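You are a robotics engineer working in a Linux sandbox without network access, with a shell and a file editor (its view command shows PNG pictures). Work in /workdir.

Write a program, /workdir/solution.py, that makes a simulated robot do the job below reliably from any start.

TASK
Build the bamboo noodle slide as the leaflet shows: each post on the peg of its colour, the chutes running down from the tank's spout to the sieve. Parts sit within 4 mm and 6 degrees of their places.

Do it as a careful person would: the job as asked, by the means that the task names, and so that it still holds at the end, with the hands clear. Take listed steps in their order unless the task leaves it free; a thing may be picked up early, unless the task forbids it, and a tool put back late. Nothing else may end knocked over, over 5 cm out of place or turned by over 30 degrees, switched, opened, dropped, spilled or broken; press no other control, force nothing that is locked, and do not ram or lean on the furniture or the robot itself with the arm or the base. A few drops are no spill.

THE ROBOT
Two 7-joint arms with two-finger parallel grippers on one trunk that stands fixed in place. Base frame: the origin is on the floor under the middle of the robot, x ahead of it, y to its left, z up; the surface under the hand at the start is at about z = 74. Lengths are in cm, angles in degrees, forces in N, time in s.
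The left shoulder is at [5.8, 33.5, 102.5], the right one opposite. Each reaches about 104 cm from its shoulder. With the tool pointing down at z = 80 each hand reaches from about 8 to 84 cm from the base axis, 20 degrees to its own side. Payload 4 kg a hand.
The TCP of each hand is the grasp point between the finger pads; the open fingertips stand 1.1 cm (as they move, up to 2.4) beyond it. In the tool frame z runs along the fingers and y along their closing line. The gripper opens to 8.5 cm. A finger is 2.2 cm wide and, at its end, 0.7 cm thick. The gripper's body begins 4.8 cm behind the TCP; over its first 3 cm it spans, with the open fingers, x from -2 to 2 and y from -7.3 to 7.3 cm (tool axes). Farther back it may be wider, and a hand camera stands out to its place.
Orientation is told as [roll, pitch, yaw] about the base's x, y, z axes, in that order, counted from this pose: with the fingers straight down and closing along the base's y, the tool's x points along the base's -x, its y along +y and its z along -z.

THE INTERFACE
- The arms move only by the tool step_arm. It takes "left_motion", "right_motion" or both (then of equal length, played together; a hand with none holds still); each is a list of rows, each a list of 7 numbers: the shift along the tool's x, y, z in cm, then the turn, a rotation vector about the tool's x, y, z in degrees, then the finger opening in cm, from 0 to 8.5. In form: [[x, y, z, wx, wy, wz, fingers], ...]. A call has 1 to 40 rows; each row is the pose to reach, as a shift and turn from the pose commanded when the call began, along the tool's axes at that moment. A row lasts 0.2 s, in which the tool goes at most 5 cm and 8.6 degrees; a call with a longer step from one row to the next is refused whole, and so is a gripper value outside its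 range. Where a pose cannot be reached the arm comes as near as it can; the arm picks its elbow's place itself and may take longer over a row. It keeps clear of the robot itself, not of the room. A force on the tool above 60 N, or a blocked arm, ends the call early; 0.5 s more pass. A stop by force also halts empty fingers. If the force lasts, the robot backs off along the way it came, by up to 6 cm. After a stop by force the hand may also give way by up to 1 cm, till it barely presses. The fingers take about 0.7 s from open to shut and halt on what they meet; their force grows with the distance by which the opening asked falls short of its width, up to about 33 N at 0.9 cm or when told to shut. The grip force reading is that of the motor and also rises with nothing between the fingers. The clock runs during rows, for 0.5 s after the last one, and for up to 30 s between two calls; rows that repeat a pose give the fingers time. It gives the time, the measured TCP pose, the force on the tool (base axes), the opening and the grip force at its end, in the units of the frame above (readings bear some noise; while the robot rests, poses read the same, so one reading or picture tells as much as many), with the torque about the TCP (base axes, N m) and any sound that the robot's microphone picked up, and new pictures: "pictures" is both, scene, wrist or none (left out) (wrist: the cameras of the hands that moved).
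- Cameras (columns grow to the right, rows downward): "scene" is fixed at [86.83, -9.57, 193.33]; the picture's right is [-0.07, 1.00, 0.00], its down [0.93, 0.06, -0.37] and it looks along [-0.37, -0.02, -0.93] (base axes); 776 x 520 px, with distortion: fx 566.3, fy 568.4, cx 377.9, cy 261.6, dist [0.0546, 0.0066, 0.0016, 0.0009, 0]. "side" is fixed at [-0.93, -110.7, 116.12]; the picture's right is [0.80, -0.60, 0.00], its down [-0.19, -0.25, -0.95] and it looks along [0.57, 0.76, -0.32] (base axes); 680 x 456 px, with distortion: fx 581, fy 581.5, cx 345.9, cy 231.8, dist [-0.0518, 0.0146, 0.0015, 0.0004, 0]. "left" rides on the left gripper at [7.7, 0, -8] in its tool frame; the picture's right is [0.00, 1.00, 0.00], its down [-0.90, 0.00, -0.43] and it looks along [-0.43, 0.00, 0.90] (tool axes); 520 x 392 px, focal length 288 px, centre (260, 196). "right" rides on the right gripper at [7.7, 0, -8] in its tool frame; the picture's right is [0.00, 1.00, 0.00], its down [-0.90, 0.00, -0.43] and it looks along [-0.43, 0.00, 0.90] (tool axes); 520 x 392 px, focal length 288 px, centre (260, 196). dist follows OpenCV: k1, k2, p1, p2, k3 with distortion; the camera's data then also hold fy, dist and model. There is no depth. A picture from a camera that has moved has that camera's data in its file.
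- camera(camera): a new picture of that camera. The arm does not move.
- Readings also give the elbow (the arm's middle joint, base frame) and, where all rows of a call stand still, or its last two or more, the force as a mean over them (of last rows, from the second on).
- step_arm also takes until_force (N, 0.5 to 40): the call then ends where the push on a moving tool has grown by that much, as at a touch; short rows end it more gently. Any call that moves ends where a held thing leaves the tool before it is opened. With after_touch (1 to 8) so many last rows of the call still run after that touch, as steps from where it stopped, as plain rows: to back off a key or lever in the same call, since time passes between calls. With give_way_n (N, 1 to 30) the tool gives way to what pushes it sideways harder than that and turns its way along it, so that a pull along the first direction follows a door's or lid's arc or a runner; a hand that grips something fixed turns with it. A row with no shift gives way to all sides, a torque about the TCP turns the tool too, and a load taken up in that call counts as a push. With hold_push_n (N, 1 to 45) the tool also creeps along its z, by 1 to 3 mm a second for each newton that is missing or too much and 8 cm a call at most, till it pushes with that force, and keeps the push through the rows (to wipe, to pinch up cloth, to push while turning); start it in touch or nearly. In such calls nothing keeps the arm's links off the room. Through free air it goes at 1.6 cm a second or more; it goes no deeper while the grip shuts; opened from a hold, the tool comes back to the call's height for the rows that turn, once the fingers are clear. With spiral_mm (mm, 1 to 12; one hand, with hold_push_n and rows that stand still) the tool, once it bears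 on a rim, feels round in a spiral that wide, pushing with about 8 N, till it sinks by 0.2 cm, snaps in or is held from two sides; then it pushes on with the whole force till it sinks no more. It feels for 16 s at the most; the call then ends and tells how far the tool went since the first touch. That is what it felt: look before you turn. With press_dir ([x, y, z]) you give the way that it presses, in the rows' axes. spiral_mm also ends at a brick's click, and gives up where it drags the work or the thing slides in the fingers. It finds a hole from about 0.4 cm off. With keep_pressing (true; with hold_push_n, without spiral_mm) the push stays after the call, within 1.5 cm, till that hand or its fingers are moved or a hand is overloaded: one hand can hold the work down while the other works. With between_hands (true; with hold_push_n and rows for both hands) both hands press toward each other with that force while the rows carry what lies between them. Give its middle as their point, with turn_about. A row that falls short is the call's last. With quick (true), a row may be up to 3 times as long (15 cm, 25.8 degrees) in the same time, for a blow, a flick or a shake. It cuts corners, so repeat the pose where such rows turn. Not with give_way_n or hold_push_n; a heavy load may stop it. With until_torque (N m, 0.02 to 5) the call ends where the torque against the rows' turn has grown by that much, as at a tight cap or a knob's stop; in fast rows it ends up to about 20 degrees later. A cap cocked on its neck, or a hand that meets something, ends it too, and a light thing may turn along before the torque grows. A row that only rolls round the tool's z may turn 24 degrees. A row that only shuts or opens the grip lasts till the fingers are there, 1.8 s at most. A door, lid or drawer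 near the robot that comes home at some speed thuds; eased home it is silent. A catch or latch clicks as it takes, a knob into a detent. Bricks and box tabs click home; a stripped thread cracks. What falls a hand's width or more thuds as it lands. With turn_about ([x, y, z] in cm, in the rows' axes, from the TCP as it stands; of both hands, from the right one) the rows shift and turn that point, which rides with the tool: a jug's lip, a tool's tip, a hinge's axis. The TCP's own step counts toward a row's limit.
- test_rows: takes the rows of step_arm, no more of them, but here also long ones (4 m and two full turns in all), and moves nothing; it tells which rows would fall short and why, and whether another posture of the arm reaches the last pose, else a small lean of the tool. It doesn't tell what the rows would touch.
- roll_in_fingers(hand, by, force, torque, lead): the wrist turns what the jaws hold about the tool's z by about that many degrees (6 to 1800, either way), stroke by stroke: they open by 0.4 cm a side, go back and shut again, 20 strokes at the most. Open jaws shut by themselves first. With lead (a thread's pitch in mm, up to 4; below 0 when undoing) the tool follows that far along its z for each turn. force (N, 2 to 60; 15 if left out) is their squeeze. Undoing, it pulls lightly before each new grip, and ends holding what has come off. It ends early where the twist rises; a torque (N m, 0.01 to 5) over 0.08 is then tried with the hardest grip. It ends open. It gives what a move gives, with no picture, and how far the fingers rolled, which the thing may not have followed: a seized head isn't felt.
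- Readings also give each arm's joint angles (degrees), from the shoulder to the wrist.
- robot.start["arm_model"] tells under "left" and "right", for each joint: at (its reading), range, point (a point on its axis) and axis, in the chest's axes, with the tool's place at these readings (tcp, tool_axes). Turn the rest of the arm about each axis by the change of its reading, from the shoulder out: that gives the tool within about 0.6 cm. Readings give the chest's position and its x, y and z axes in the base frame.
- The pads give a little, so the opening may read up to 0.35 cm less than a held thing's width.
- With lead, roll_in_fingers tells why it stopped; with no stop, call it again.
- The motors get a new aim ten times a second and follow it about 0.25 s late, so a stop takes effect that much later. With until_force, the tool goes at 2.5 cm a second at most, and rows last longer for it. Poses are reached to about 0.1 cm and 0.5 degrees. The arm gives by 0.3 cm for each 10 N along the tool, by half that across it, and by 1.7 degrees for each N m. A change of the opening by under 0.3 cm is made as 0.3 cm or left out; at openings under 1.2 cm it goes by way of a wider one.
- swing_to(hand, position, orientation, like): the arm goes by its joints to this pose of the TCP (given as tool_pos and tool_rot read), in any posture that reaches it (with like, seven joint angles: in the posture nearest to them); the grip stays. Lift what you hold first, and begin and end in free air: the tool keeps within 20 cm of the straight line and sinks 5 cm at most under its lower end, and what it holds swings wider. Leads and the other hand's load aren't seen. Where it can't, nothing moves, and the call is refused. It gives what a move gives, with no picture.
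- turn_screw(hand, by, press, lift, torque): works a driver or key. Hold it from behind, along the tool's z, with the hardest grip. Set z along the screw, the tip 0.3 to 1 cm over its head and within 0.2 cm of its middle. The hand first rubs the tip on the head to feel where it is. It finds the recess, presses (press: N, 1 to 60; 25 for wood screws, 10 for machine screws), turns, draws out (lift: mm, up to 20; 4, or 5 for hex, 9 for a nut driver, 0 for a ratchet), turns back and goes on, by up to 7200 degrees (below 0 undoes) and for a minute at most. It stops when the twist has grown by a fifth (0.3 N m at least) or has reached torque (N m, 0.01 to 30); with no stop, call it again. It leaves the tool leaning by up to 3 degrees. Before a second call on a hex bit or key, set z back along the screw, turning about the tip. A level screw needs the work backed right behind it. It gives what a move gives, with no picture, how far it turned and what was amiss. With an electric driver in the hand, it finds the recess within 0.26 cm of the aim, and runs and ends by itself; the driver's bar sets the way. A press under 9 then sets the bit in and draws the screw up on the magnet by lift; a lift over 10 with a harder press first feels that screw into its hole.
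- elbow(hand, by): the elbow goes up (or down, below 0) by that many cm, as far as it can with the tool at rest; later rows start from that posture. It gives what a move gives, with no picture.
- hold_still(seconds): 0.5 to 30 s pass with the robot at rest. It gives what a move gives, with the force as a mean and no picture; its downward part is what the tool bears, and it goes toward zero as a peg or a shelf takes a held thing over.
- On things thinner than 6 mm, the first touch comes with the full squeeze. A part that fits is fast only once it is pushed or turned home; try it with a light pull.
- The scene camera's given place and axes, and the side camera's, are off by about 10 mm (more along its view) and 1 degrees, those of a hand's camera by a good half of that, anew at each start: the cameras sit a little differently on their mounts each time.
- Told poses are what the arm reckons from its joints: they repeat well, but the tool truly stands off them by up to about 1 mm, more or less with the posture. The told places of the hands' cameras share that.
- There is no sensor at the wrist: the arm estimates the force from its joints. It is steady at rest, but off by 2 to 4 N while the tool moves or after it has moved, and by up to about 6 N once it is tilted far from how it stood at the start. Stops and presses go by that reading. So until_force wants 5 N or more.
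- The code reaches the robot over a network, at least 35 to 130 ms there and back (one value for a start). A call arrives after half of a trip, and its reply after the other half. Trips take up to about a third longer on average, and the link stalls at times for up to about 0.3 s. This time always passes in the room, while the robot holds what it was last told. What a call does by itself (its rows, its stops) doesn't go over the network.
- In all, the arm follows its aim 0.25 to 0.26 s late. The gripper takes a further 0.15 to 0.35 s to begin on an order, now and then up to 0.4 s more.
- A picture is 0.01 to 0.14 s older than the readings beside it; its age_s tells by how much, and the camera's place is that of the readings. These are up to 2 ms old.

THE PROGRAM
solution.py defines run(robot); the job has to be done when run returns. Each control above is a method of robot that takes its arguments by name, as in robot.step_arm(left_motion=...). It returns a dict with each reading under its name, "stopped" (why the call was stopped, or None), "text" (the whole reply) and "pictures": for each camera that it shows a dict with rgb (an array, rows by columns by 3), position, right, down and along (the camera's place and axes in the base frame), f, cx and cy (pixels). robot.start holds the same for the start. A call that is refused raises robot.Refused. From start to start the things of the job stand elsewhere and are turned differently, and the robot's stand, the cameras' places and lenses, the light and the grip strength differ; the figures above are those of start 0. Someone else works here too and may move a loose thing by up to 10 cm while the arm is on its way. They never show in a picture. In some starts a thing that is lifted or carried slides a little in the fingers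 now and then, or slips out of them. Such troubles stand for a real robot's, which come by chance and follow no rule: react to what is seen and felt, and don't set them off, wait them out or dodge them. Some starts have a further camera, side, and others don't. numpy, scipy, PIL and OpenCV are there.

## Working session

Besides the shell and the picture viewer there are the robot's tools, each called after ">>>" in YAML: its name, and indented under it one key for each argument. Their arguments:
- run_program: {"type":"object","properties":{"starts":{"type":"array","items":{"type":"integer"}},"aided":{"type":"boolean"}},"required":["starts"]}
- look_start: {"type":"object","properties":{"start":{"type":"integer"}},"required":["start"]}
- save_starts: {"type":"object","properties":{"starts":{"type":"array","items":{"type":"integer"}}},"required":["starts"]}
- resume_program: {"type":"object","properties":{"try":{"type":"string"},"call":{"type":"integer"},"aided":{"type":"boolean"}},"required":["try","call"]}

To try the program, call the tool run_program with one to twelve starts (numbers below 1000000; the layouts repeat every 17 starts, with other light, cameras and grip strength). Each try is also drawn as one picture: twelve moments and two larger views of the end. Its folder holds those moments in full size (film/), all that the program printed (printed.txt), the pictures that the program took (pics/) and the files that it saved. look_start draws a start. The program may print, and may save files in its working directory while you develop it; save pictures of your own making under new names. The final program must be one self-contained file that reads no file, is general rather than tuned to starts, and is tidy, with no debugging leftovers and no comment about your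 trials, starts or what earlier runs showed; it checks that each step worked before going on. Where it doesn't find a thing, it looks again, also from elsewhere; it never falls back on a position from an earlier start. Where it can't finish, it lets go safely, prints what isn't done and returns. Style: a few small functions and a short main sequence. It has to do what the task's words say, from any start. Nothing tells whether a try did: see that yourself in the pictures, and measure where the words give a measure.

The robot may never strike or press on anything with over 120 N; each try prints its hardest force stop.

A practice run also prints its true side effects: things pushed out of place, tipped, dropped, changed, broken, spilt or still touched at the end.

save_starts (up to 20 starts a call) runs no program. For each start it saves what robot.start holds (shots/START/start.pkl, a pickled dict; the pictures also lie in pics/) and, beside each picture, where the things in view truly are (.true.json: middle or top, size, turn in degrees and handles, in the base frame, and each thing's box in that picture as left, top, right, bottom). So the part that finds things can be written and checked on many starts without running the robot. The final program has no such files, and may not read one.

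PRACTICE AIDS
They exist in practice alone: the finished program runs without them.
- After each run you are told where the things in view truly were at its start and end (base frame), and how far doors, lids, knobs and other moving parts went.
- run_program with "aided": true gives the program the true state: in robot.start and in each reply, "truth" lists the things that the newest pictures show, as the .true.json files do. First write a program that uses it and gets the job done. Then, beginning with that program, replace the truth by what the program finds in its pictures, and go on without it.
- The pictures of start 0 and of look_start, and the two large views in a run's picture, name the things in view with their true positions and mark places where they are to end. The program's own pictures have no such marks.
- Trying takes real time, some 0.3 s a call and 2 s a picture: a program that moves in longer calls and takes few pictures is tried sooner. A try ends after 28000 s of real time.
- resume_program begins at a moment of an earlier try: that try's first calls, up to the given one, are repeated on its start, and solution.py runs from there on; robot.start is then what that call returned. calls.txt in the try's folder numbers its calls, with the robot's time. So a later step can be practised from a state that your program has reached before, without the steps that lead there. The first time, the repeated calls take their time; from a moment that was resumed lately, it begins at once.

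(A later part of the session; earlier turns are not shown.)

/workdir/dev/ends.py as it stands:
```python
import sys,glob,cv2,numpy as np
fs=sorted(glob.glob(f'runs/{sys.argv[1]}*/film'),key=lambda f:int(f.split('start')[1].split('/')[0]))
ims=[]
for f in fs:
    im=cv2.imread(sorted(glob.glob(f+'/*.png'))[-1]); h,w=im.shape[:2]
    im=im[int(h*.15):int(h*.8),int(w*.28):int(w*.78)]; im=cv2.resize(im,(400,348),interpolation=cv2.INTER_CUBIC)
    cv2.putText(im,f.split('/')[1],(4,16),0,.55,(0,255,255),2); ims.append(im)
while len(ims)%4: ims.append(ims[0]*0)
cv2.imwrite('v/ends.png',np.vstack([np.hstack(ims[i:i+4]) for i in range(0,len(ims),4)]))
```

>>> run_program:
  starts: [93,94,95,96,97,98,99,100,101,102,103,104]

```text
start 93: the program ran to its end; ended at 703 s after 279 calls; force stops 0; side effects: none; picture: runs/050_start93/film.png
truly, at the start (base frame, cm): noodle slide base middle [47.4, -24.4, 75.7], turned -88.0 degrees; red-banded bamboo post middle [42.7, -2.1, 77.3], turned -3.0 degrees; red-banded bamboo post middle [77.6, 22.2, 76.5], turned 128.0 degrees; yellow-banded bamboo post middle [51.0, 4.2, 79.2], turned -90.0 degrees; yellow-banded bamboo post middle [37.2, -2.7, 79.2], turned -15.0 degrees; blue-banded bamboo post middle [51.0, 10.4, 81.1], turned -90.0 degrees; blue-banded bamboo post middle [57.8, 10.4, 81.1], turned -90.0 degrees; white-banded bamboo post middle [51.0, 16.6, 82.8], turned -90.0 degrees; white-banded bamboo post middle [57.8, 16.6, 82.8], turned -90.0 degrees; bamboo chute middle [46.5, -55.7, 77.2], turned 84.0 degrees; bamboo chute middle [53.2, -56.4, 77.2], turned 84.0 degrees; bamboo chute middle [60.1, -64.2, 77.2], turned 89.0 degrees; bamboo water tank middle [42.4, 14.3, 78.8], turned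 -90.0 degrees; cane spout middle [56.5, 0.8, 75.4], turned -21.0 degrees; tank lid middle [30.3, -1.4, 76.0], turned -83.0 degrees; striped dipping cup middle [43.2, 6.7, 77.1], turned -90.0 degrees
truly, at the end (base frame, cm): noodle slide base middle [47.4, -24.4, 75.7], turned -88.0 degrees; red-banded bamboo post middle [38.3, -22.7, 78.1], turned -91.0 degrees; red-banded bamboo post middle [38.6, -33.7, 78.1], turned 90.0 degrees; yellow-banded bamboo post middle [54.0, -34.7, 80.0], turned -88.0 degrees; yellow-banded bamboo post middle [43.1, -35.0, 80.0], turned -13.0 degrees; blue-banded bamboo post middle [55.5, -19.2, 81.9], turned -88.0 degrees; blue-banded bamboo post middle [55.8, -30.1, 81.9], turned 77.0 degrees; white-banded bamboo post middle [52.6, -12.1, 83.6], turned -88.0 degrees; white-banded bamboo post middle [57.9, -11.9, 83.6], turned -88.0 degrees; bamboo chute middle [55.6, -24.7, 89.6], turned -88.0 degrees; bamboo chute middle [48.6, -34.9, 85.8], turned -178.0 degrees; bamboo chute middle [38.5, -28.2, 82.0], turned 92.0 degrees; bamboo water tank middle [55.3, -12.8, 94.6], turned -88.0 degrees; cane spout middle [55.5, -17.5, 93.9], turned 92.0 degrees; tank lid middle [55.3, -12.0, 99.2], turned -156.0 degrees; striped dipping cup middle [47.2, -28.4, 77.9], turned 138.0 degrees
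The slide is built.

start 94: the program ran to its end; ended at 802 s after 322 calls; force stops 0; side effects: none; picture: runs/050_start94/film.png
truly, at the start (base frame, cm): noodle slide base middle [47.0, -24.0, 75.7], turned -90.0 degrees; red-banded bamboo post middle [50.9, -2.4, 77.3], turned -90.0 degrees; red-banded bamboo post middle [56.0, 2.7, 77.3], turned -59.0 degrees; yellow-banded bamboo post middle [50.9, 3.8, 79.2], turned -90.0 degrees; yellow-banded bamboo post middle [63.5, -17.2, 78.4], turned 164.0 degrees; blue-banded bamboo post middle [50.9, 10.0, 81.1], turned -90.0 degrees; blue-banded bamboo post middle [57.7, 10.1, 81.1], turned -90.0 degrees; white-banded bamboo post middle [50.8, 16.2, 82.8], turned -90.0 degrees; white-banded bamboo post middle [57.6, 16.3, 82.8], turned -90.0 degrees; bamboo chute middle [46.0, -56.2, 77.2], turned 99.0 degrees; bamboo chute middle [52.7, -55.1, 77.2], turned 99.0 degrees; bamboo chute middle [59.4, -54.0, 77.2], turned -81.0 degrees; bamboo water tank middle [42.2, 13.9, 78.8], turned -90.0 degrees; cane spout middle [30.2, -17.7, 74.6], turned -125.0 degrees; tank lid middle [33.3, -2.0, 76.1], turned -38.0 degrees; striped dipping cup middle [43.5, -1.5, 77.1], turned -106.0 degrees
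truly, at the end (base frame, cm): noodle slide base middle [47.0, -24.0, 75.7], turned -90.0 degrees; red-banded bamboo post middle [37.9, -33.1, 78.1], turned -75.0 degrees; red-banded bamboo post middle [37.9, -22.1, 78.1], turned -103.0 degrees; yellow-banded bamboo post middle [42.5, -34.5, 80.0], turned -135.0 degrees; yellow-banded bamboo post middle [53.4, -34.4, 80.0], turned 165.0 degrees; blue-banded bamboo post middle [55.2, -19.0, 81.9], turned -90.0 degrees; blue-banded bamboo post middle [55.3, -30.0, 81.9], turned 6.0 degrees; white-banded bamboo post middle [52.6, -11.8, 83.6], turned -90.0 degrees; white-banded bamboo post middle [57.8, -11.8, 83.6], turned -90.0 degrees; bamboo chute middle [37.9, -27.7, 82.0], turned 90.0 degrees; bamboo chute middle [55.2, -24.4, 89.6], turned -90.0 degrees; bamboo chute middle [47.9, -34.5, 85.8], turned -180.0 degrees; bamboo water tank middle [55.2, -12.6, 94.6], turned -90.0 degrees; cane spout middle [55.2, -17.5, 93.9], turned 91.0 degrees; tank lid middle [55.2, -11.8, 99.2], turned -38.0 degrees; striped dipping cup middle [47.7, -20.1, 77.9], turned -107.0 degrees
Trying again: things have moved.
Trying again: the right hand was stopped on its way.
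The slide is built.

start 95: the program ran to its end; ended at 857 s after 363 calls; force stops 0; side effects: none; picture: runs/050_start95/film.png
truly, at the start (base frame, cm): noodle slide base middle [43.9, -25.4, 75.7], turned 2.0 degrees; red-banded bamboo post middle [44.1, -2.9, 77.3], turned -65.0 degrees; red-banded bamboo post middle [54.8, 0.1, 77.3], turned -53.0 degrees; yellow-banded bamboo post middle [46.0, 4.2, 79.2], turned -90.0 degrees; yellow-banded bamboo post middle [50.6, -0.6, 79.2], turned -173.0 degrees; blue-banded bamboo post middle [46.0, 10.4, 81.1], turned -90.0 degrees; blue-banded bamboo post middle [52.8, 10.4, 81.1], turned -90.0 degrees; white-banded bamboo post middle [46.0, 16.6, 82.8], turned -90.0 degrees; white-banded bamboo post middle [52.8, 16.6, 82.8], turned -90.0 degrees; bamboo chute middle [39.5, -54.1, 77.2], turned 89.0 degrees; bamboo chute middle [46.3, -54.2, 77.2], turned 89.0 degrees; bamboo chute middle [55.6, -57.5, 76.9], turned -113.0 degrees; bamboo water tank middle [60.1, 27.7, 78.0], turned 36.0 degrees; cane spout middle [32.2, 15.4, 75.4], turned -118.0 degrees; tank lid middle [56.6, -6.6, 75.8], turned -170.0 degrees; striped dipping cup middle [39.2, 8.6, 77.1], turned 99.0 degrees
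truly, at the end (base frame, cm): noodle slide base middle [43.9, -25.4, 75.7], turned 2.0 degrees; red-banded bamboo post middle [53.3, -34.3, 78.1], turned -49.0 degrees; red-banded bamboo post middle [42.3, -34.5, 78.1], turned -67.0 degrees; yellow-banded bamboo post middle [54.5, -29.7, 80.0], turned -88.0 degrees; yellow-banded bamboo post middle [54.2, -18.7, 80.0], turned -171.0 degrees; blue-banded bamboo post middle [49.7, -17.1, 81.9], turned -148.0 degrees; blue-banded bamboo post middle [38.7, -17.4, 81.9], turned -88.0 degrees; white-banded bamboo post middle [31.6, -20.2, 83.6], turned -149.0 degrees; white-banded bamboo post middle [31.4, -15.0, 83.6], turned -84.0 degrees; bamboo chute middle [54.3, -24.2, 85.8], turned -88.0 degrees; bamboo chute middle [44.2, -17.3, 89.6], turned 2.0 degrees; bamboo chute middle [47.8, -34.4, 82.0], turned -179.0 degrees; bamboo water tank middle [32.3, -17.5, 94.6], turned 2.0 degrees; cane spout middle [37.0, -17.4, 93.9], turned -177.0 degrees; tank lid middle [31.6, -17.5, 99.2], turned -166.0 degrees; striped dipping cup middle [47.9, -25.6, 77.9], turned 86.0 degrees
Trying again: the spout cannot be reached.
Trying again: the spout cannot be reached.
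The slide is built.

start 96: the program ran to its end; ended at 737 s after 318 calls; force stops 0; side effects: none; picture: runs/050_start96/film.png
truly, at the start (base frame, cm): noodle slide base middle [47.0, -24.0, 75.7], turned -90.0 degrees; red-banded bamboo post middle [48.0, -3.0, 77.3], turned -125.0 degrees; red-banded bamboo post middle [73.4, 2.2, 76.5], turned -145.0 degrees; yellow-banded bamboo post middle [51.0, 4.2, 79.2], turned -90.0 degrees; yellow-banded bamboo post middle [29.7, -19.8, 78.4], turned 52.0 degrees; blue-banded bamboo post middle [51.0, 10.4, 81.1], turned -90.0 degrees; blue-banded bamboo post middle [57.8, 10.4, 81.1], turned -90.0 degrees; white-banded bamboo post middle [51.0, 16.6, 82.8], turned -90.0 degrees; white-banded bamboo post middle [57.8, 16.6, 82.8], turned -90.0 degrees; bamboo chute middle [46.5, -53.7, 77.2], turned 92.0 degrees; bamboo chute middle [53.3, -53.5, 77.2], turned 92.0 degrees; bamboo chute middle [60.1, -53.3, 77.2], turned -88.0 degrees; bamboo water tank middle [56.9, 28.1, 78.0], turned -80.0 degrees; cane spout middle [64.8, 17.1, 74.6], turned -3.0 degrees; tank lid middle [29.7, 5.9, 75.8], turned 2.0 degrees; striped dipping cup middle [44.9, 9.6, 77.1], turned 8.0 degrees
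truly, at the end (base frame, cm): noodle slide base middle [47.0, -24.0, 75.7], turned -90.0 degrees; red-banded bamboo post middle [38.0, -33.1, 78.1], turned 176.0 degrees; red-banded bamboo post middle [37.9, -22.1, 78.1], turned -175.0 degrees; yellow-banded bamboo post middle [53.5, -34.5, 80.0], turned -90.0 degrees; yellow-banded bamboo post middle [42.4, -34.5, 80.0], turned 36.0 degrees; blue-banded bamboo post middle [55.2, -18.9, 81.9], turned -90.0 degrees; blue-banded bamboo post middle [55.2, -29.9, 81.9], turned 135.0 degrees; white-banded bamboo post middle [52.6, -11.8, 83.6], turned -59.0 degrees; white-banded bamboo post middle [57.8, -11.8, 83.6], turned -89.0 degrees; bamboo chute middle [38.0, -27.6, 82.0], turned 90.0 degrees; bamboo chute middle [55.3, -24.4, 89.6], turned -90.0 degrees; bamboo chute middle [48.0, -34.5, 85.8], turned 180.0 degrees; bamboo water tank middle [55.2, -12.6, 94.6], turned -89.0 degrees; cane spout middle [55.3, -17.4, 93.9], turned -88.0 degrees; tank lid middle [55.2, -11.9, 99.2], turned -73.0 degrees; striped dipping cup middle [46.7, -27.9, 77.9], turned -38.0 degrees
Trying again: things have moved.
The slide is built.

start 97: the program ran to its end; ended at 702 s after 292 calls; force stops 0; side effects: none; picture: runs/050_start97/film.png
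truly, at the start (base frame, cm): noodle slide base middle [46.2, -21.8, 75.7], turned 6.0 degrees; red-banded bamboo post middle [51.0, -2.0, 77.3], turned -90.0 degrees; red-banded bamboo post middle [47.1, 15.7, 77.3], turned 99.0 degrees; yellow-banded bamboo post middle [51.0, 4.2, 79.2], turned -90.0 degrees; yellow-banded bamboo post middle [58.3, 26.4, 78.4], turned -41.0 degrees; blue-banded bamboo post middle [51.0, 10.4, 81.1], turned -90.0 degrees; blue-banded bamboo post middle [57.8, 10.4, 81.1], turned -90.0 degrees; white-banded bamboo post middle [51.0, 16.6, 82.8], turned -90.0 degrees; white-banded bamboo post middle [57.8, 16.6, 82.8], turned -90.0 degrees; bamboo chute middle [44.9, -56.2, 77.2], turned 108.0 degrees; bamboo chute middle [51.3, -54.1, 77.2], turned 108.0 degrees; bamboo chute middle [57.8, -51.9, 77.2], turned -72.0 degrees; bamboo water tank middle [71.4, 25.5, 78.0], turned 127.0 degrees; cane spout middle [33.6, 23.0, 74.6], turned 134.0 degrees; tank lid middle [35.2, 6.7, 76.1], turned -90.0 degrees; striped dipping cup middle [43.2, 6.7, 77.1], turned -90.0 degrees
truly, at the end (base frame, cm): noodle slide base middle [46.2, -21.8, 75.7], turned 6.0 degrees; red-banded bamboo post middle [56.2, -30.0, 78.1], turned -84.0 degrees; red-banded bamboo post middle [45.3, -31.1, 78.1], turned -91.0 degrees; yellow-banded bamboo post middle [56.0, -14.3, 80.0], turned -84.0 degrees; yellow-banded bamboo post middle [57.1, -25.3, 80.0], turned -50.0 degrees; blue-banded bamboo post middle [40.3, -14.3, 81.9], turned -84.0 degrees; blue-banded bamboo post middle [51.3, -13.0, 81.9], turned -129.0 degrees; white-banded bamboo post middle [33.5, -17.6, 83.6], turned -144.0 degrees; white-banded bamboo post middle [32.9, -12.4,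 83.6], turned -84.0 degrees; bamboo chute middle [50.7, -30.5, 82.0], turned -174.0 degrees; bamboo chute middle [45.8, -13.6, 89.6], turned 7.0 degrees; bamboo chute middle [56.5, -19.8, 85.8], turned -84.0 degrees; bamboo water tank middle [34.0, -14.9, 94.6], turned 6.0 degrees; cane spout middle [38.9, -14.4, 93.9], turned 6.0 degrees; tank lid middle [33.3, -15.0, 99.2], turned -84.0 degrees; striped dipping cup middle [42.3, -21.7, 77.9], turned -84.0 degrees
The slide is built.

start 98: the program ran to its end; ended at 689 s after 278 calls; force stops 0; side effects: none; picture: runs/050_start98/film.png
truly, at the start (base frame, cm): noodle slide base middle [52.0, -14.0, 75.7], turned -90.0 degrees; red-banded bamboo post middle [46.5, 7.8, 77.3], turned 83.0 degrees; red-banded bamboo post middle [82.4, 20.7, 76.5], turned 164.0 degrees; yellow-banded bamboo post middle [56.0, 14.2, 79.2], turned -90.0 degrees; yellow-banded bamboo post middle [47.8, 24.1, 79.2], turned -128.0 degrees; blue-banded bamboo post middle [56.0, 20.4, 81.1], turned -90.0 degrees; blue-banded bamboo post middle [62.8, 20.4, 81.1], turned -90.0 degrees; white-banded bamboo post middle [56.0, 26.6, 82.8], turned -90.0 degrees; white-banded bamboo post middle [62.8, 26.6, 82.8], turned -90.0 degrees; bamboo chute middle [53.0, -44.8, 77.2], turned 93.0 degrees; bamboo chute middle [60.5, -53.3, 77.2], turned -87.0 degrees; bamboo chute middle [66.5, -44.1, 77.2], turned -87.0 degrees; bamboo water tank middle [48.3, 33.3, 78.0], turned 93.0 degrees; cane spout middle [56.8, 33.8, 74.6], turned 31.0 degrees; tank lid middle [37.5, 32.1, 75.7], turned -5.0 degrees; striped dipping cup middle [48.2, 16.7, 77.1], turned -90.0 degrees
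truly, at the end (base frame, cm): noodle slide base middle [52.0, -14.0, 75.7], turned -90.0 degrees; red-banded bamboo post middle [42.9, -23.1, 78.1], turned 82.0 degrees; red-banded bamboo post middle [42.9, -12.1, 78.1], turned -121.0 degrees; yellow-banded bamboo post middle [58.4, -24.5, 80.0], turned -90.0 degrees; yellow-banded bamboo post middle [47.4, -24.5, 80.0], turned 155.0 degrees; blue-banded bamboo post middle [60.2, -20.0, 81.9], turned 135.0 degrees; blue-banded bamboo post middle [60.2, -9.0, 81.9], turned -105.0 degrees; white-banded bamboo post middle [57.6, -1.8, 83.6], turned -90.0 degrees; white-banded bamboo post middle [62.8, -1.7, 83.6], turned -75.0 degrees; bamboo chute middle [43.0, -17.6, 82.0], turned 90.0 degrees; bamboo chute middle [60.2, -14.5, 89.6], turned -90.0 degrees; bamboo chute middle [52.9, -24.5, 85.8], turned 180.0 degrees; bamboo water tank middle [60.2, -2.5, 94.6], turned -90.0 degrees; cane spout middle [60.3, -7.3, 93.9], turned -89.0 degrees; tank lid middle [60.2, -1.7, 99.2], turned -170.0 degrees; striped dipping cup middle [51.7, -17.9, 77.9], turned -60.0 degrees
The slide is built.

start 99: the program ran to its end; ended at 700 s after 284 calls; force stops 0; side effects: none; picture: runs/050_start99/film.png
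truly, at the start (base frame, cm): noodle slide base middle [52.1, -28.3, 75.7], turned -90.0 degrees; red-banded bamboo post middle [56.0, -7.0, 77.3], turned -90.0 degrees; red-banded bamboo post middle [40.5, 18.8, 76.5], turned 89.0 degrees; yellow-banded bamboo post middle [56.0, -0.8, 79.2], turned -90.0 degrees; yellow-banded bamboo post middle [73.4, 15.2, 78.4], turned 116.0 degrees; blue-banded bamboo post middle [56.0, 5.4, 81.1], turned -90.0 degrees; blue-banded bamboo post middle [62.8, 5.4, 81.1], turned -90.0 degrees; white-banded bamboo post middle [56.0, 11.6, 82.8], turned -90.0 degrees; white-banded bamboo post middle [62.8, 11.6, 82.8], turned -90.0 degrees; bamboo chute middle [52.1, -60.1, 77.2], turned 87.0 degrees; bamboo chute middle [58.9, -60.5, 77.2], turned 87.0 degrees; bamboo chute middle [72.6, -67.2, 76.9], turned -16.0 degrees; bamboo water tank middle [52.1, 23.2, 78.0], turned -83.0 degrees; cane spout middle [32.2, 11.6, 74.6], turned 114.0 degrees; tank lid middle [62.7, 19.8, 75.3], turned 147.0 degrees; striped dipping cup middle [48.2, 1.7, 77.1], turned -90.0 degrees
truly, at the end (base frame, cm): noodle slide base middle [52.1, -28.3, 75.7], turned -90.0 degrees; red-banded bamboo post middle [42.9, -26.4, 78.1], turned -90.0 degrees; red-banded bamboo post middle [43.0, -37.4, 78.1], turned 88.0 degrees; yellow-banded bamboo post middle [58.5, -38.7, 80.0], turned -89.0 degrees; yellow-banded bamboo post middle [47.5, -38.8, 80.0], turned 116.0 degrees; blue-banded bamboo post middle [60.3, -23.2, 81.9], turned -89.0 degrees; blue-banded bamboo post middle [60.3, -34.2, 81.9], turned 90.0 degrees; white-banded bamboo post middle [57.7, -16.1, 83.6], turned -105.0 degrees; white-banded bamboo post middle [62.8, -16.0, 83.6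], turned -90.0 degrees; bamboo chute middle [43.0, -31.9, 82.0], turned 91.0 degrees; bamboo chute middle [53.0, -38.7, 85.8], turned -180.0 degrees; bamboo chute middle [60.3, -28.8, 89.6], turned -89.0 degrees; bamboo water tank middle [60.2, -16.9, 94.6], turned -89.0 degrees; cane spout middle [60.3, -21.7, 93.9], turned -89.0 degrees; tank lid middle [60.3, -16.1, 99.2], turned 147.0 degrees; striped dipping cup middle [52.7, -24.5, 77.9], turned -89.0 degrees
Trying again: things have moved.
The slide is built.

start 100: the program ran to its end; ended at 810 s after 366 calls; force stops 0; side effects: none; picture: runs/050_start100/film.png
truly, at the start (base frame, cm): noodle slide base middle [52.4, -29.0, 75.7], turned -91.0 degrees; red-banded bamboo post middle [56.0, -7.0, 77.3], turned -90.0 degrees; red-banded bamboo post middle [65.9, 19.2, 76.5], turned -83.0 degrees; yellow-banded bamboo post middle [56.0, -0.8, 79.2], turned -90.0 degrees; yellow-banded bamboo post middle [39.2, 12.9, 79.2], turned -33.0 degrees; blue-banded bamboo post middle [56.0, 5.4, 81.1], turned -90.0 degrees; blue-banded bamboo post middle [62.8, 5.4, 81.1], turned -90.0 degrees; white-banded bamboo post middle [56.0, 11.6, 82.8], turned -90.0 degrees; white-banded bamboo post middle [62.8, 11.6, 82.8], turned -90.0 degrees; bamboo chute middle [49.6, -59.6, 77.2], turned 90.0 degrees; bamboo chute middle [40.6, -79.1, 76.4], turned -170.0 degrees; bamboo chute middle [62.0, -54.7, 77.2], turned 137.0 degrees; bamboo water tank middle [47.4, 9.3, 78.8], turned -90.0 degrees; cane spout middle [69.7, 10.5, 74.6], turned -68.0 degrees; tank lid middle [51.5, 20.2, 75.3], turned -111.0 degrees; striped dipping cup middle [48.0, -6.8, 77.1], turned -141.0 degrees
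truly, at the end (base frame, cm): noodle slide base middle [52.4, -29.0, 75.7], turned -91.0 degrees; red-banded bamboo post middle [43.2, -37.9, 78.1], turned -90.0 degrees; red-banded bamboo post middle [43.3, -26.9, 78.1], turned -127.0 degrees; yellow-banded bamboo post middle [58.7, -39.5, 80.0], turned -90.0 degrees; yellow-banded bamboo post middle [47.7, -39.4, 80.0], turned -34.0 degrees; blue-banded bamboo post middle [60.6, -24.0, 81.9], turned -91.0 degrees; blue-banded bamboo post middle [60.5, -35.0, 81.9], turned 89.0 degrees; white-banded bamboo post middle [63.3, -16.9, 83.6], turned -99.0 degrees; white-banded bamboo post middle [58.1, -16.9, 83.6], turned -91.0 degrees; bamboo chute middle [60.6, -29.5, 89.6], turned -90.0 degrees; bamboo chute middle [43.3, -32.4, 82.0], turned 90.0 degrees; bamboo chute middle [53.2, -39.5, 85.8], turned 179.0 degrees; bamboo water tank middle [60.8, -17.7, 94.6], turned -90.0 degrees; cane spout middle [60.8, -22.5, 93.9], turned -88.0 degrees; tank lid middle [60.7, -17.0, 99.2], turned -112.0 degrees; striped dipping cup middle [53.0, -25.2, 77.9], turned -141.0 degrees
Trying again: the right hand was stopped on its way.
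Trying again: the white post does not go home in this grip.
The slide is built.

start 101: the program ran to its end; ended at 702 s after 290 calls; force stops 0; side effects: none; picture: runs/050_start101/film.png
truly, at the start (base frame, cm): noodle slide base middle [47.7, -25.0, 75.7], turned -89.0 degrees; red-banded bamboo post middle [51.0, -2.0, 77.3], turned -90.0 degrees; red-banded bamboo post middle [73.9, 9.4, 76.5], turned 60.0 degrees; yellow-banded bamboo post middle [51.0, 4.2, 79.2], turned -90.0 degrees; yellow-banded bamboo post middle [58.1, 6.0, 79.2], turned 22.0 degrees; blue-banded bamboo post middle [51.0, 10.4, 81.1], turned -90.0 degrees; blue-banded bamboo post middle [57.8, 10.4, 81.1], turned -90.0 degrees; white-banded bamboo post middle [51.0, 16.6, 82.8], turned -90.0 degrees; white-banded bamboo post middle [57.8, 16.6, 82.8], turned -90.0 degrees; bamboo chute middle [47.1, -55.4, 77.2], turned 94.0 degrees; bamboo chute middle [54.2, -60.7, 77.2], turned -89.0 degrees; bamboo chute middle [60.7, -54.5, 77.2], turned -86.0 degrees; bamboo water tank middle [31.7, 23.3, 78.4], turned 10.0 degrees; cane spout middle [33.6, 10.1, 75.4], turned -178.0 degrees; tank lid middle [44.7, 27.9, 75.3], turned 166.0 degrees; striped dipping cup middle [43.2, 6.7, 77.1], turned -90.0 degrees
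truly, at the end (base frame, cm): noodle slide base middle [47.7, -25.0, 75.7], turned -89.0 degrees; red-banded bamboo post middle [38.6, -23.2, 78.1], turned -89.0 degrees; red-banded bamboo post middle [38.7, -34.2, 78.1], turned 21.0 degrees; yellow-banded bamboo post middle [54.3, -35.3, 80.0], turned -89.0 degrees; yellow-banded bamboo post middle [43.3, -35.6, 80.0], turned 38.0 degrees; blue-banded bamboo post middle [55.8, -19.8, 81.9], turned -89.0 degrees; blue-banded bamboo post middle [56.0, -30.8, 81.9], turned 136.0 degrees; white-banded bamboo post middle [53.2, -12.7, 83.6], turned -104.0 degrees; white-banded bamboo post middle [58.4, -12.6, 83.6], turned -89.0 degrees; bamboo chute middle [38.7, -28.8, 82.0], turned 90.0 degrees; bamboo chute middle [48.8, -35.5, 85.8], turned -179.0 degrees; bamboo chute middle [55.9, -25.3, 89.6], turned -89.0 degrees; bamboo water tank middle [55.8, -13.4, 94.6], turned -89.0 degrees; cane spout middle [55.8, -18.2, 93.9], turned -89.0 degrees; tank lid middle [55.8, -12.6, 99.2], turned 167.0 degrees; striped dipping cup middle [47.4, -29.0, 77.9], turned -44.0 degrees
Trying again: the cup did not lift.
The slide is built.

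start 102: the program ran to its end; ended at 998 s after 423 calls; force stops 0; side effects: none; picture: runs/050_start102/film.png
truly, at the start (base frame, cm): noodle slide base middle [48.6, -19.4, 75.7], turned -91.0 degrees; red-banded bamboo post middle [51.0, 3.0, 77.3], turned -90.0 degrees; red-banded bamboo post middle [37.2, 14.3, 77.3], turned -138.0 degrees; yellow-banded bamboo post middle [51.0, 9.2, 79.2], turned -90.0 degrees; yellow-banded bamboo post middle [61.6, 36.2, 78.4], turned -4.0 degrees; blue-banded bamboo post middle [51.0, 15.4, 81.1], turned -90.0 degrees; blue-banded bamboo post middle [57.8, 15.4, 81.1], turned -90.0 degrees; white-banded bamboo post middle [51.0, 21.6, 82.8], turned -90.0 degrees; white-banded bamboo post middle [57.8, 21.6, 82.8], turned -90.0 degrees; bamboo chute middle [44.6, -49.6, 77.2], turned 90.0 degrees; bamboo chute middle [51.4, -49.6, 77.2], turned 90.0 degrees; bamboo chute middle [73.7, -59.7, 76.4], turned -122.0 degrees; bamboo water tank middle [35.6, 24.9, 78.5], turned -142.0 degrees; cane spout middle [54.3, 5.4, 75.4], turned -91.0 degrees; tank lid middle [49.2, 30.4, 75.3], turned -135.0 degrees; striped dipping cup middle [43.2, 11.7, 77.1], turned -90.0 degrees
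truly, at the end (base frame, cm): noodle slide base middle [48.5, -19.3, 75.7], turned -91.0 degrees; red-banded bamboo post middle [39.5, -17.3, 78.1], turned -77.0 degrees; red-banded bamboo post middle [39.2, -28.3, 78.1], turned 161.0 degrees; yellow-banded bamboo post middle [54.8, -30.0, 80.0], turned -91.0 degrees; yellow-banded bamboo post middle [43.8, -29.8, 80.0], turned -49.0 degrees; blue-banded bamboo post middle [56.8, -14.5, 81.9], turned -90.0 degrees; blue-banded bamboo post middle [56.6, -25.5, 81.9], turned 141.0 degrees; white-banded bamboo post middle [59.6, -7.4, 83.6], turned -95.0 degrees; white-banded bamboo post middle [54.4, -7.3, 83.6], turned -91.0 degrees; bamboo chute middle [49.3, -29.9, 85.8], turned 179.0 degrees; bamboo chute middle [39.3, -22.7, 82.0], turned 89.0 degrees; bamboo chute middle [56.7, -20.0, 89.6], turned -91.0 degrees; bamboo water tank middle [57.0, -8.1, 94.6], turned -91.0 degrees; cane spout middle [56.9, -13.0, 93.9], turned 90.0 degrees; tank lid middle [57.1, -7.3, 99.2], turned 143.0 degrees; striped dipping cup middle [49.2, -15.6, 77.9], turned -91.0 degrees
Trying again: the tub does not sit in its place.
Trying again: the tub does not sit in its place.
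Trying again: the spout does not sit in its place.
Trying again: the spout is not in the fingers as it should be.
Trying again: the spout cannot be reached.
Trying again: the spout cannot be reached.
The slide is built.

start 103: the program ran to its end; ended at 676 s after 287 calls; force stops 0; side effects: none; picture: runs/050_start103/film.png
truly, at the start (base frame, cm): noodle slide base middle [50.6, -24.8, 75.7], turned -89.0 degrees; red-banded bamboo post middle [51.0, -2.0, 77.3], turned -90.0 degrees; red-banded bamboo post middle [55.5, -4.5, 77.3], turned 112.0 degrees; yellow-banded bamboo post middle [51.0, 4.2, 79.2], turned -90.0 degrees; yellow-banded bamboo post middle [28.3, 11.3, 78.4], turned 20.0 degrees; blue-banded bamboo post middle [51.0, 10.4, 81.1], turned -90.0 degrees; blue-banded bamboo post middle [57.8, 10.4, 81.1], turned -90.0 degrees; white-banded bamboo post middle [51.0, 16.6, 82.8], turned -90.0 degrees; white-banded bamboo post middle [57.8, 16.6, 82.8], turned -90.0 degrees; bamboo chute middle [47.2, -54.1, 77.2], turned 90.0 degrees; bamboo chute middle [54.0, -54.1, 77.2], turned 90.0 degrees; bamboo chute middle [60.8, -54.1, 77.2], turned -90.0 degrees; bamboo water tank middle [60.2, 26.8, 78.0], turned 53.0 degrees; cane spout middle [26.7, 16.7, 74.6], turned 113.0 degrees; tank lid middle [35.2, 6.7, 76.1], turned -90.0 degrees; striped dipping cup middle [45.5, 9.0, 77.1], turned -179.0 degrees
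truly, at the end (base frame, cm): noodle slide base middle [50.6, -24.8, 75.7], turned -89.0 degrees; red-banded bamboo post middle [41.5, -23.1, 78.1], turned -89.0 degrees; red-banded bamboo post middle [41.6, -34.1, 78.1], turned 98.0 degrees; yellow-banded bamboo post middle [46.1, -35.4, 80.0], turned -134.0 degrees; yellow-banded bamboo post middle [57.1, -35.2, 80.0], turned 20.0 degrees; blue-banded bamboo post middle [58.7, -19.7, 81.9], turned -90.0 degrees; blue-banded bamboo post middle [58.9, -30.7, 81.9], turned 136.0 degrees; white-banded bamboo post middle [56.1, -12.6, 83.6], turned -104.0 degrees; white-banded bamboo post middle [61.3, -12.5, 83.6], turned -89.0 degrees; bamboo chute middle [41.5, -28.6, 82.0], turned 91.0 degrees; bamboo chute middle [58.8, -25.2, 89.6], turned -89.0 degrees; bamboo chute middle [51.6, -35.3, 85.8], turned -179.0 degrees; bamboo water tank middle [58.6, -13.3, 94.6], turned -89.0 degrees; cane spout middle [58.8, -18.3, 93.9], turned 92.0 degrees; tank lid middle [58.7, -12.6, 99.2], turned -89.0 degrees; striped dipping cup middle [50.3, -28.8, 77.9], turned 136.0 degrees
Trying again: things have moved.
The slide is built.

start 104: the program ran to its end; ended at 780 s after 324 calls; force stops 0; side effects: none; picture: runs/050_start104/film.png
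truly, at the start (base frame, cm): noodle slide base middle [41.9, -8.5, 75.7], turned -90.0 degrees; red-banded bamboo post middle [46.0, 13.0, 77.3], turned -90.0 degrees; red-banded bamboo post middle [65.2, 33.0, 76.5], turned 56.0 degrees; yellow-banded bamboo post middle [46.0, 19.2, 79.2], turned -90.0 degrees; yellow-banded bamboo post middle [23.8, 23.3, 78.4], turned 105.0 degrees; blue-banded bamboo post middle [46.0, 25.4, 81.1], turned -90.0 degrees; blue-banded bamboo post middle [52.8, 25.4, 81.1], turned -90.0 degrees; white-banded bamboo post middle [46.0, 31.6, 82.8], turned -90.0 degrees; white-banded bamboo post middle [52.8, 31.6, 82.8], turned -90.0 degrees; bamboo chute middle [42.3, -40.5, 77.2], turned 83.0 degrees; bamboo chute middle [49.0, -41.3, 77.2], turned 83.0 degrees; bamboo chute middle [63.1, -46.5, 75.7], turned 72.0 degrees; bamboo water tank middle [44.1, 40.7, 78.0], turned -121.0 degrees; cane spout middle [50.1, 12.4, 75.4], turned 107.0 degrees; tank lid middle [32.0, 42.0, 75.3], turned -159.0 degrees; striped dipping cup middle [38.8, 19.4, 77.1], turned 11.0 degrees
truly, at the end (base frame, cm): noodle slide base middle [41.9, -8.5, 75.7], turned -90.0 degrees; red-banded bamboo post middle [32.8, -6.6, 78.1], turned -105.0 degrees; red-banded bamboo post middle [32.8, -17.6, 78.1], turned 57.0 degrees; yellow-banded bamboo post middle [48.3, -19.0, 80.0], turned -90.0 degrees; yellow-banded bamboo post middle [37.3, -19.0, 80.0], turned 105.0 degrees; blue-banded bamboo post middle [50.1, -14.5, 81.9], turned 105.0 degrees; blue-banded bamboo post middle [50.0, -3.5, 81.9], turned -90.0 degrees; white-banded bamboo post middle [47.4, 3.7, 83.6], turned -90.0 degrees; white-banded bamboo post middle [52.6, 3.7, 83.6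], turned -90.0 degrees; bamboo chute middle [42.9, -19.0, 85.8], turned 180.0 degrees; bamboo chute middle [32.9, -12.1, 82.0], turned 90.0 degrees; bamboo chute middle [50.1, -9.0, 89.6], turned -90.0 degrees; bamboo water tank middle [50.1, 2.9, 94.6], turned -90.0 degrees; cane spout middle [50.1, -2.1, 93.9], turned -89.0 degrees; tank lid middle [50.1, 3.6, 99.2], turned -113.0 degrees; striped dipping cup middle [41.5, -12.5, 77.9], turned 56.0 degrees
The slide is built.
```

```bash
cd /workdir; python dev/ends.py 050; ls runs/050_start95 runs/050_start95/film; ls runs/050_start95/pics | wc -l; head -3 runs/050_start95/calls.txt; for s in 94 100; do echo == $s; grep -v "camera" runs/050_start$s/calls.txt | grep -i "stop\|left the\|slip" | cut -c1-260 | grep -vi "grown" | head; done
```

```text
runs/050_start95:
calls.txt
film
film.png
pics
printed.txt
solution.py

runs/050_start95/film:
00_0s.png
01_24s.png
02_53s.png
03_87s.png
04_152s.png
05_196s.png
06_262s.png
07_335s.png
08_423s.png
09_525s.png
10_698s.png
11_857s.png
216
1 6.0 s step_arm
2 9.8 s step_arm
3 9.8 s camera
== 94
== 100
```

View /workdir/v/ends.png

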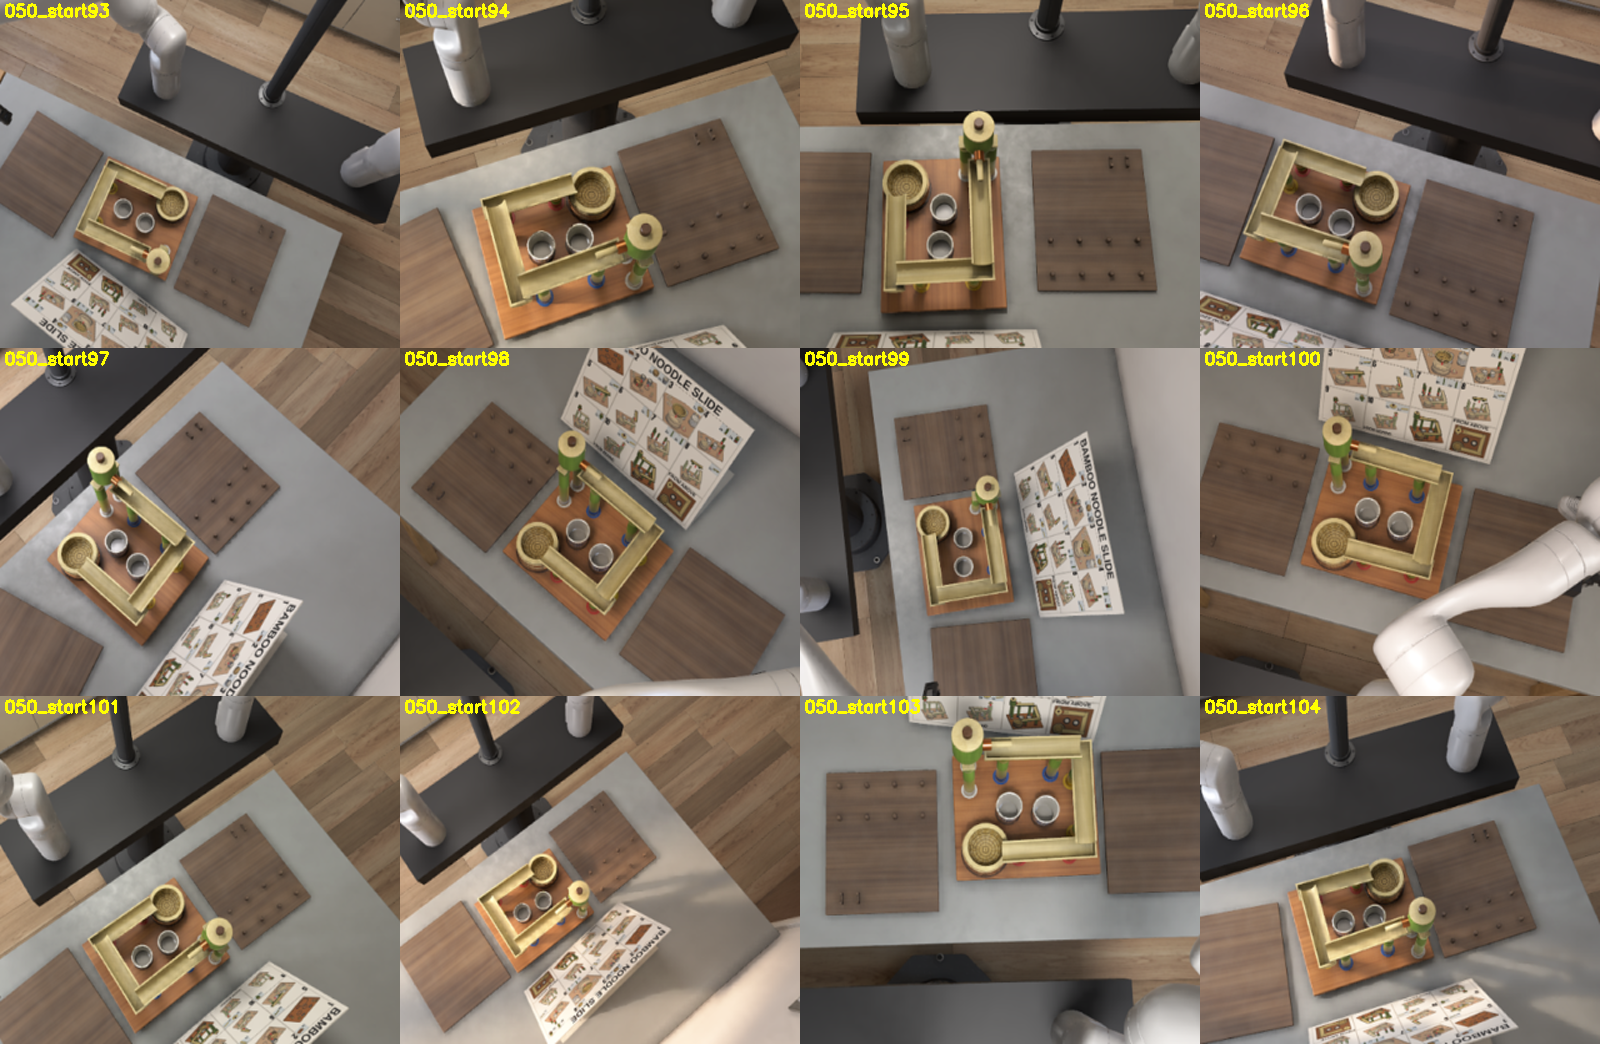

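```bash
cd /workdir && ls runs/050_start102/pics | tail -12; ls runs/050_start95/pics | tail -4; tail -150 runs/050_start102/calls.txt | awk '{printf "%s:%s:%s ", $1,$2,substr($4,1,1)}'; echo; tail -100 runs/050_start95/calls.txt | awk '{printf "%s:%s:%s ", $1,$2,substr($4,1,1)}'; echo; cat mont.py; sed -n '/^def look_for_missing/,/^$/p;/^def find_missing/,/^$/p' src/g_look.py
```

```text
459_right.json
459_right.png
463_right.json
463_right.png
465_right.json
465_right.png
467_right.json
467_right.png
469_right.json
469_right.png
471_right.json
471_right.png
406_right.json
406_right.png
408_right.json
408_right.png
274:633.0:s 275:633.1:c 276:638.8:s 277:638.8:c 278:641.9:s 279:643.0:s 280:644.6:s 281:650.8:s 282:650.8:c 283:654.1:s 284:656.5:s 285:657.7:s 286:659.5:s 287:659.5:c 288:665.7:s 289:671.2:s 290:673.6:e 291:673.6:c 292:676.4:s 293:677.5:s 294:679.1:s 295:684.6:s 296:684.6:c 297:687.8:s 298:690.2:s 299:691.4:s 300:693.1:s 301:693.2:c 302:698.1:s 303:704.7:s 304:704.8:c 305:707.5:s 306:708.6:s 307:710.2:s 308:717.6:s 309:717.7:c 310:721.9:s 311:725.0:s 312:725.0:c 313:726.4:s 314:726.4:c 315:727.8:s 316:729.1:s 317:730.9:s 318:731.0:c 319:734.0:s 320:734.0:c 321:738.6:s 322:738.6:c 323:744.7:s 324:744.7:c 325:754.1:s 326:755.4:s 327:755.5:c 328:758.2:s 329:759.6:s 330:761.3:s 331:762.9:s 332:765.0:s 333:765.0:c 334:769.2:s 335:771.0:s 336:771.0:c 337:772.6:s 338:775.7:s 339:776.0:c 340:779.6:s 341:779.6:c 342:783.0:s 343:783.1:c 344:786.7:s 345:786.7:c 346:798.5:s 347:798.6:c 348:801.7:s 349:802.7:s 350:808.0:s 351:809.1:s 352:811.5:s 353:813.9:s 354:814.0:c 355:817.6:s 356:817.6:c 357:826.4:s 358:827.5:s 359:827.6:c 360:843.4:s 361:843.5:c 362:846.2:s 363:847.9:s 364:853.4:s 365:854.5:s 366:856.9:s 367:859.3:s 368:859.4:c 369:863.0:s 370:863.1:c 371:871.7:s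 372:872.6:s 373:872.7:c 374:883.5:s 375:883.6:c 376:890.2:s 377:890.2:c 378:894.2:s 379:894.3:c 380:905.9:s 381:905.9:c 382:909.5:s 383:909.5:c 384:917.2:s 385:917.3:c 386:929.0:s 387:929.0:c 388:931.8:s 389:933.1:s 390:934.9:s 391:936.4:s 392:941.1:s 393:941.2:c 394:943.0:s 395:944.8:s 396:946.0:s 397:947.7:s 398:947.8:c 399:951.7:s 400:951.7:c 401:954.4:s 402:955.7:s 403:957.3:s 404:962.9:s 405:962.9:c 406:966.8:s 407:969.7:s 408:969.8:c 409:971.1:s 410:971.2:c 411:972.5:s 412:973.7:s 413:975.5:s 414:975.5:c 415:978.5:s 416:978.5:c 417:982.1:s 418:982.1:c 419:985.7:s 420:985.8:c 421:989.8:s 422:989.8:c 423:998.5:s 
264:608.3:s 265:608.3:c 266:611.5:s 267:612.8:s 268:614.4:s 269:621.4:s 270:621.5:c 271:625.1:s 272:627.8:s 273:629.0:s 274:630.7:s 275:630.8:c 276:637.9:s 277:644.1:s 278:644.1:c 279:646.9:s 280:648.2:s 281:649.8:s 282:655.5:s 283:655.6:c 284:658.8:s 285:661.0:s 286:662.4:s 287:664.1:s 288:664.2:c 289:675.4:s 290:680.0:s 291:680.0:c 292:683.7:s 293:683.7:c 294:689.7:s 295:689.8:c 296:697.9:s 297:697.9:c 298:701.9:s 299:702.0:c 300:706.6:s 301:706.6:c 302:714.6:s 303:717.4:e 304:725.3:s 305:732.5:s 306:732.6:c 307:735.4:s 308:736.7:s 309:738.3:s 310:743.0:s 311:743.0:c 312:747.1:s 313:750.1:s 314:750.1:c 315:752.1:s 316:755.2:s 317:755.3:c 318:759.3:s 319:762.3:s 320:762.3:c 321:764.3:s 322:767.5:s 323:767.5:c 324:771.7:s 325:774.7:s 326:774.8:c 327:776.7:s 328:779.8:s 329:779.9:c 330:784.0:s 331:786.9:s 332:787.0:c 333:789.0:s 334:792.0:s 335:792.1:c 336:796.2:s 337:799.2:s 338:799.2:c 339:801.2:s 340:804.3:s 341:804.4:c 342:808.4:s 343:811.4:s 344:811.4:c 345:813.4:s 346:816.5:s 347:816.6:c 348:820.5:s 349:823.5:s 350:823.6:c 351:824.3:s 352:825.5:s 353:827.3:s 354:827.3:c 355:830.3:s 356:830.3:c 357:833.7:s 358:833.8:c 359:839.8:s 360:839.8:c 361:847.8:s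 362:847.9:c 363:856.6:s 
import sys,cv2,numpy as np
def mont(ims,out,cols=2,scale=1.5,labels=None):
    ims=[cv2.resize(i,None,fx=scale,fy=scale,interpolation=cv2.INTER_CUBIC) for i in ims]
    H=max(i.shape[0] for i in ims);W=max(i.shape[1] for i in ims)
    ims=[cv2.copyMakeBorder(i,0,H-i.shape[0],0,W-i.shape[1],0) for i in ims]
    if labels:
        for i,l in zip(ims,labels): cv2.putText(i,str(l),(5,18),0,0.6,(0,255,255),2)
    while len(ims)%cols: ims.append(np.zeros_like(ims[0]))
    cv2.imwrite(out,np.vstack([np.hstack(ims[k:k+cols]) for k in range(0,len(ims),cols)]))
if __name__=='__main__':
    out,cols,scale=sys.argv[1],int(sys.argv[2]),float(sys.argv[3])
    mont([cv2.imread(f) for f in sys.argv[4:]],out,cols,scale,[f.split('/')[-1] for f in sys.argv[4:]])
def find_missing(bench, views, area, least):
    for shape in bench.missing():
        hints = [thing for thing in bench.lost if thing.shape is shape]
        rivals = spouts_in_chutes(bench, views) if shape is SPOUT else []
        score, thing = best_of([search(shape, views, bench.things(), area, hints), *rivals])
        note("search", round(score, 2), desc(thing), truth_near(thing))  # DEV
        if score > least:
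            bench.add(thing)

def look_for_missing(bench):
    """Looks for what is missing: near where it was last seen, then all over the table, then on the slide."""
    if bench.base in bench.lost:
        bench.lost.remove(bench.base)
        follow_base(bench)
    if bench.lost:
        low, high = bench.area
        middle = np.clip(bench.lost[0].centre[:2], low + 3, high - 3)
        views = look_around(bench, np.r_[middle, TABLE_TOP + 2], 3, bench.hands)
        recheck(bench, views, [*bench.loose, *bench.built.values()])
        find_missing(bench, views, np.clip([middle - 20, middle + 20], low, high), SURE)
    if bench.missing():
        views = sweep(bench, scatter=4)
        recheck(bench, views, [*bench.loose, *bench.built.values()])
        find_missing(bench, views, bench.area, LEAST)
    if bench.missing() and bench.built:
        find_on_slide(bench, overview(bench))
    bench.lost = []
```

```bash
cd /workdir && ls runs/050_start102/pics/*.png | tail -34 | xargs -n1 basename | tr '\n' ' '; python mont.py v/a.png 5 0.62 $(ls runs/050_start102/pics/*.png | tail -36 | head -30); python mont.py v/b.png 5 0.62 $(ls runs/050_start95/pics/*.png | tail -30 | head -25)
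```

```text
368_right.png 371_right.png 378_right.png 381_right.png 384_right.png 386_right.png 388_right.png 390_right.png 393_right.png 400_right.png 402_right.png 405_right.png 408_right.png 415_right.png 417_right.png 420_right.png 422_right.png 425_right.png 427_right.png 429_right.png 431_right.png 433_right.png 435_right.png 442_right.png 447_right.png 449_right.png 454_right.png 457_right.png 459_right.png 463_right.png 465_right.png 467_right.png 469_right.png 471_right.png 
```

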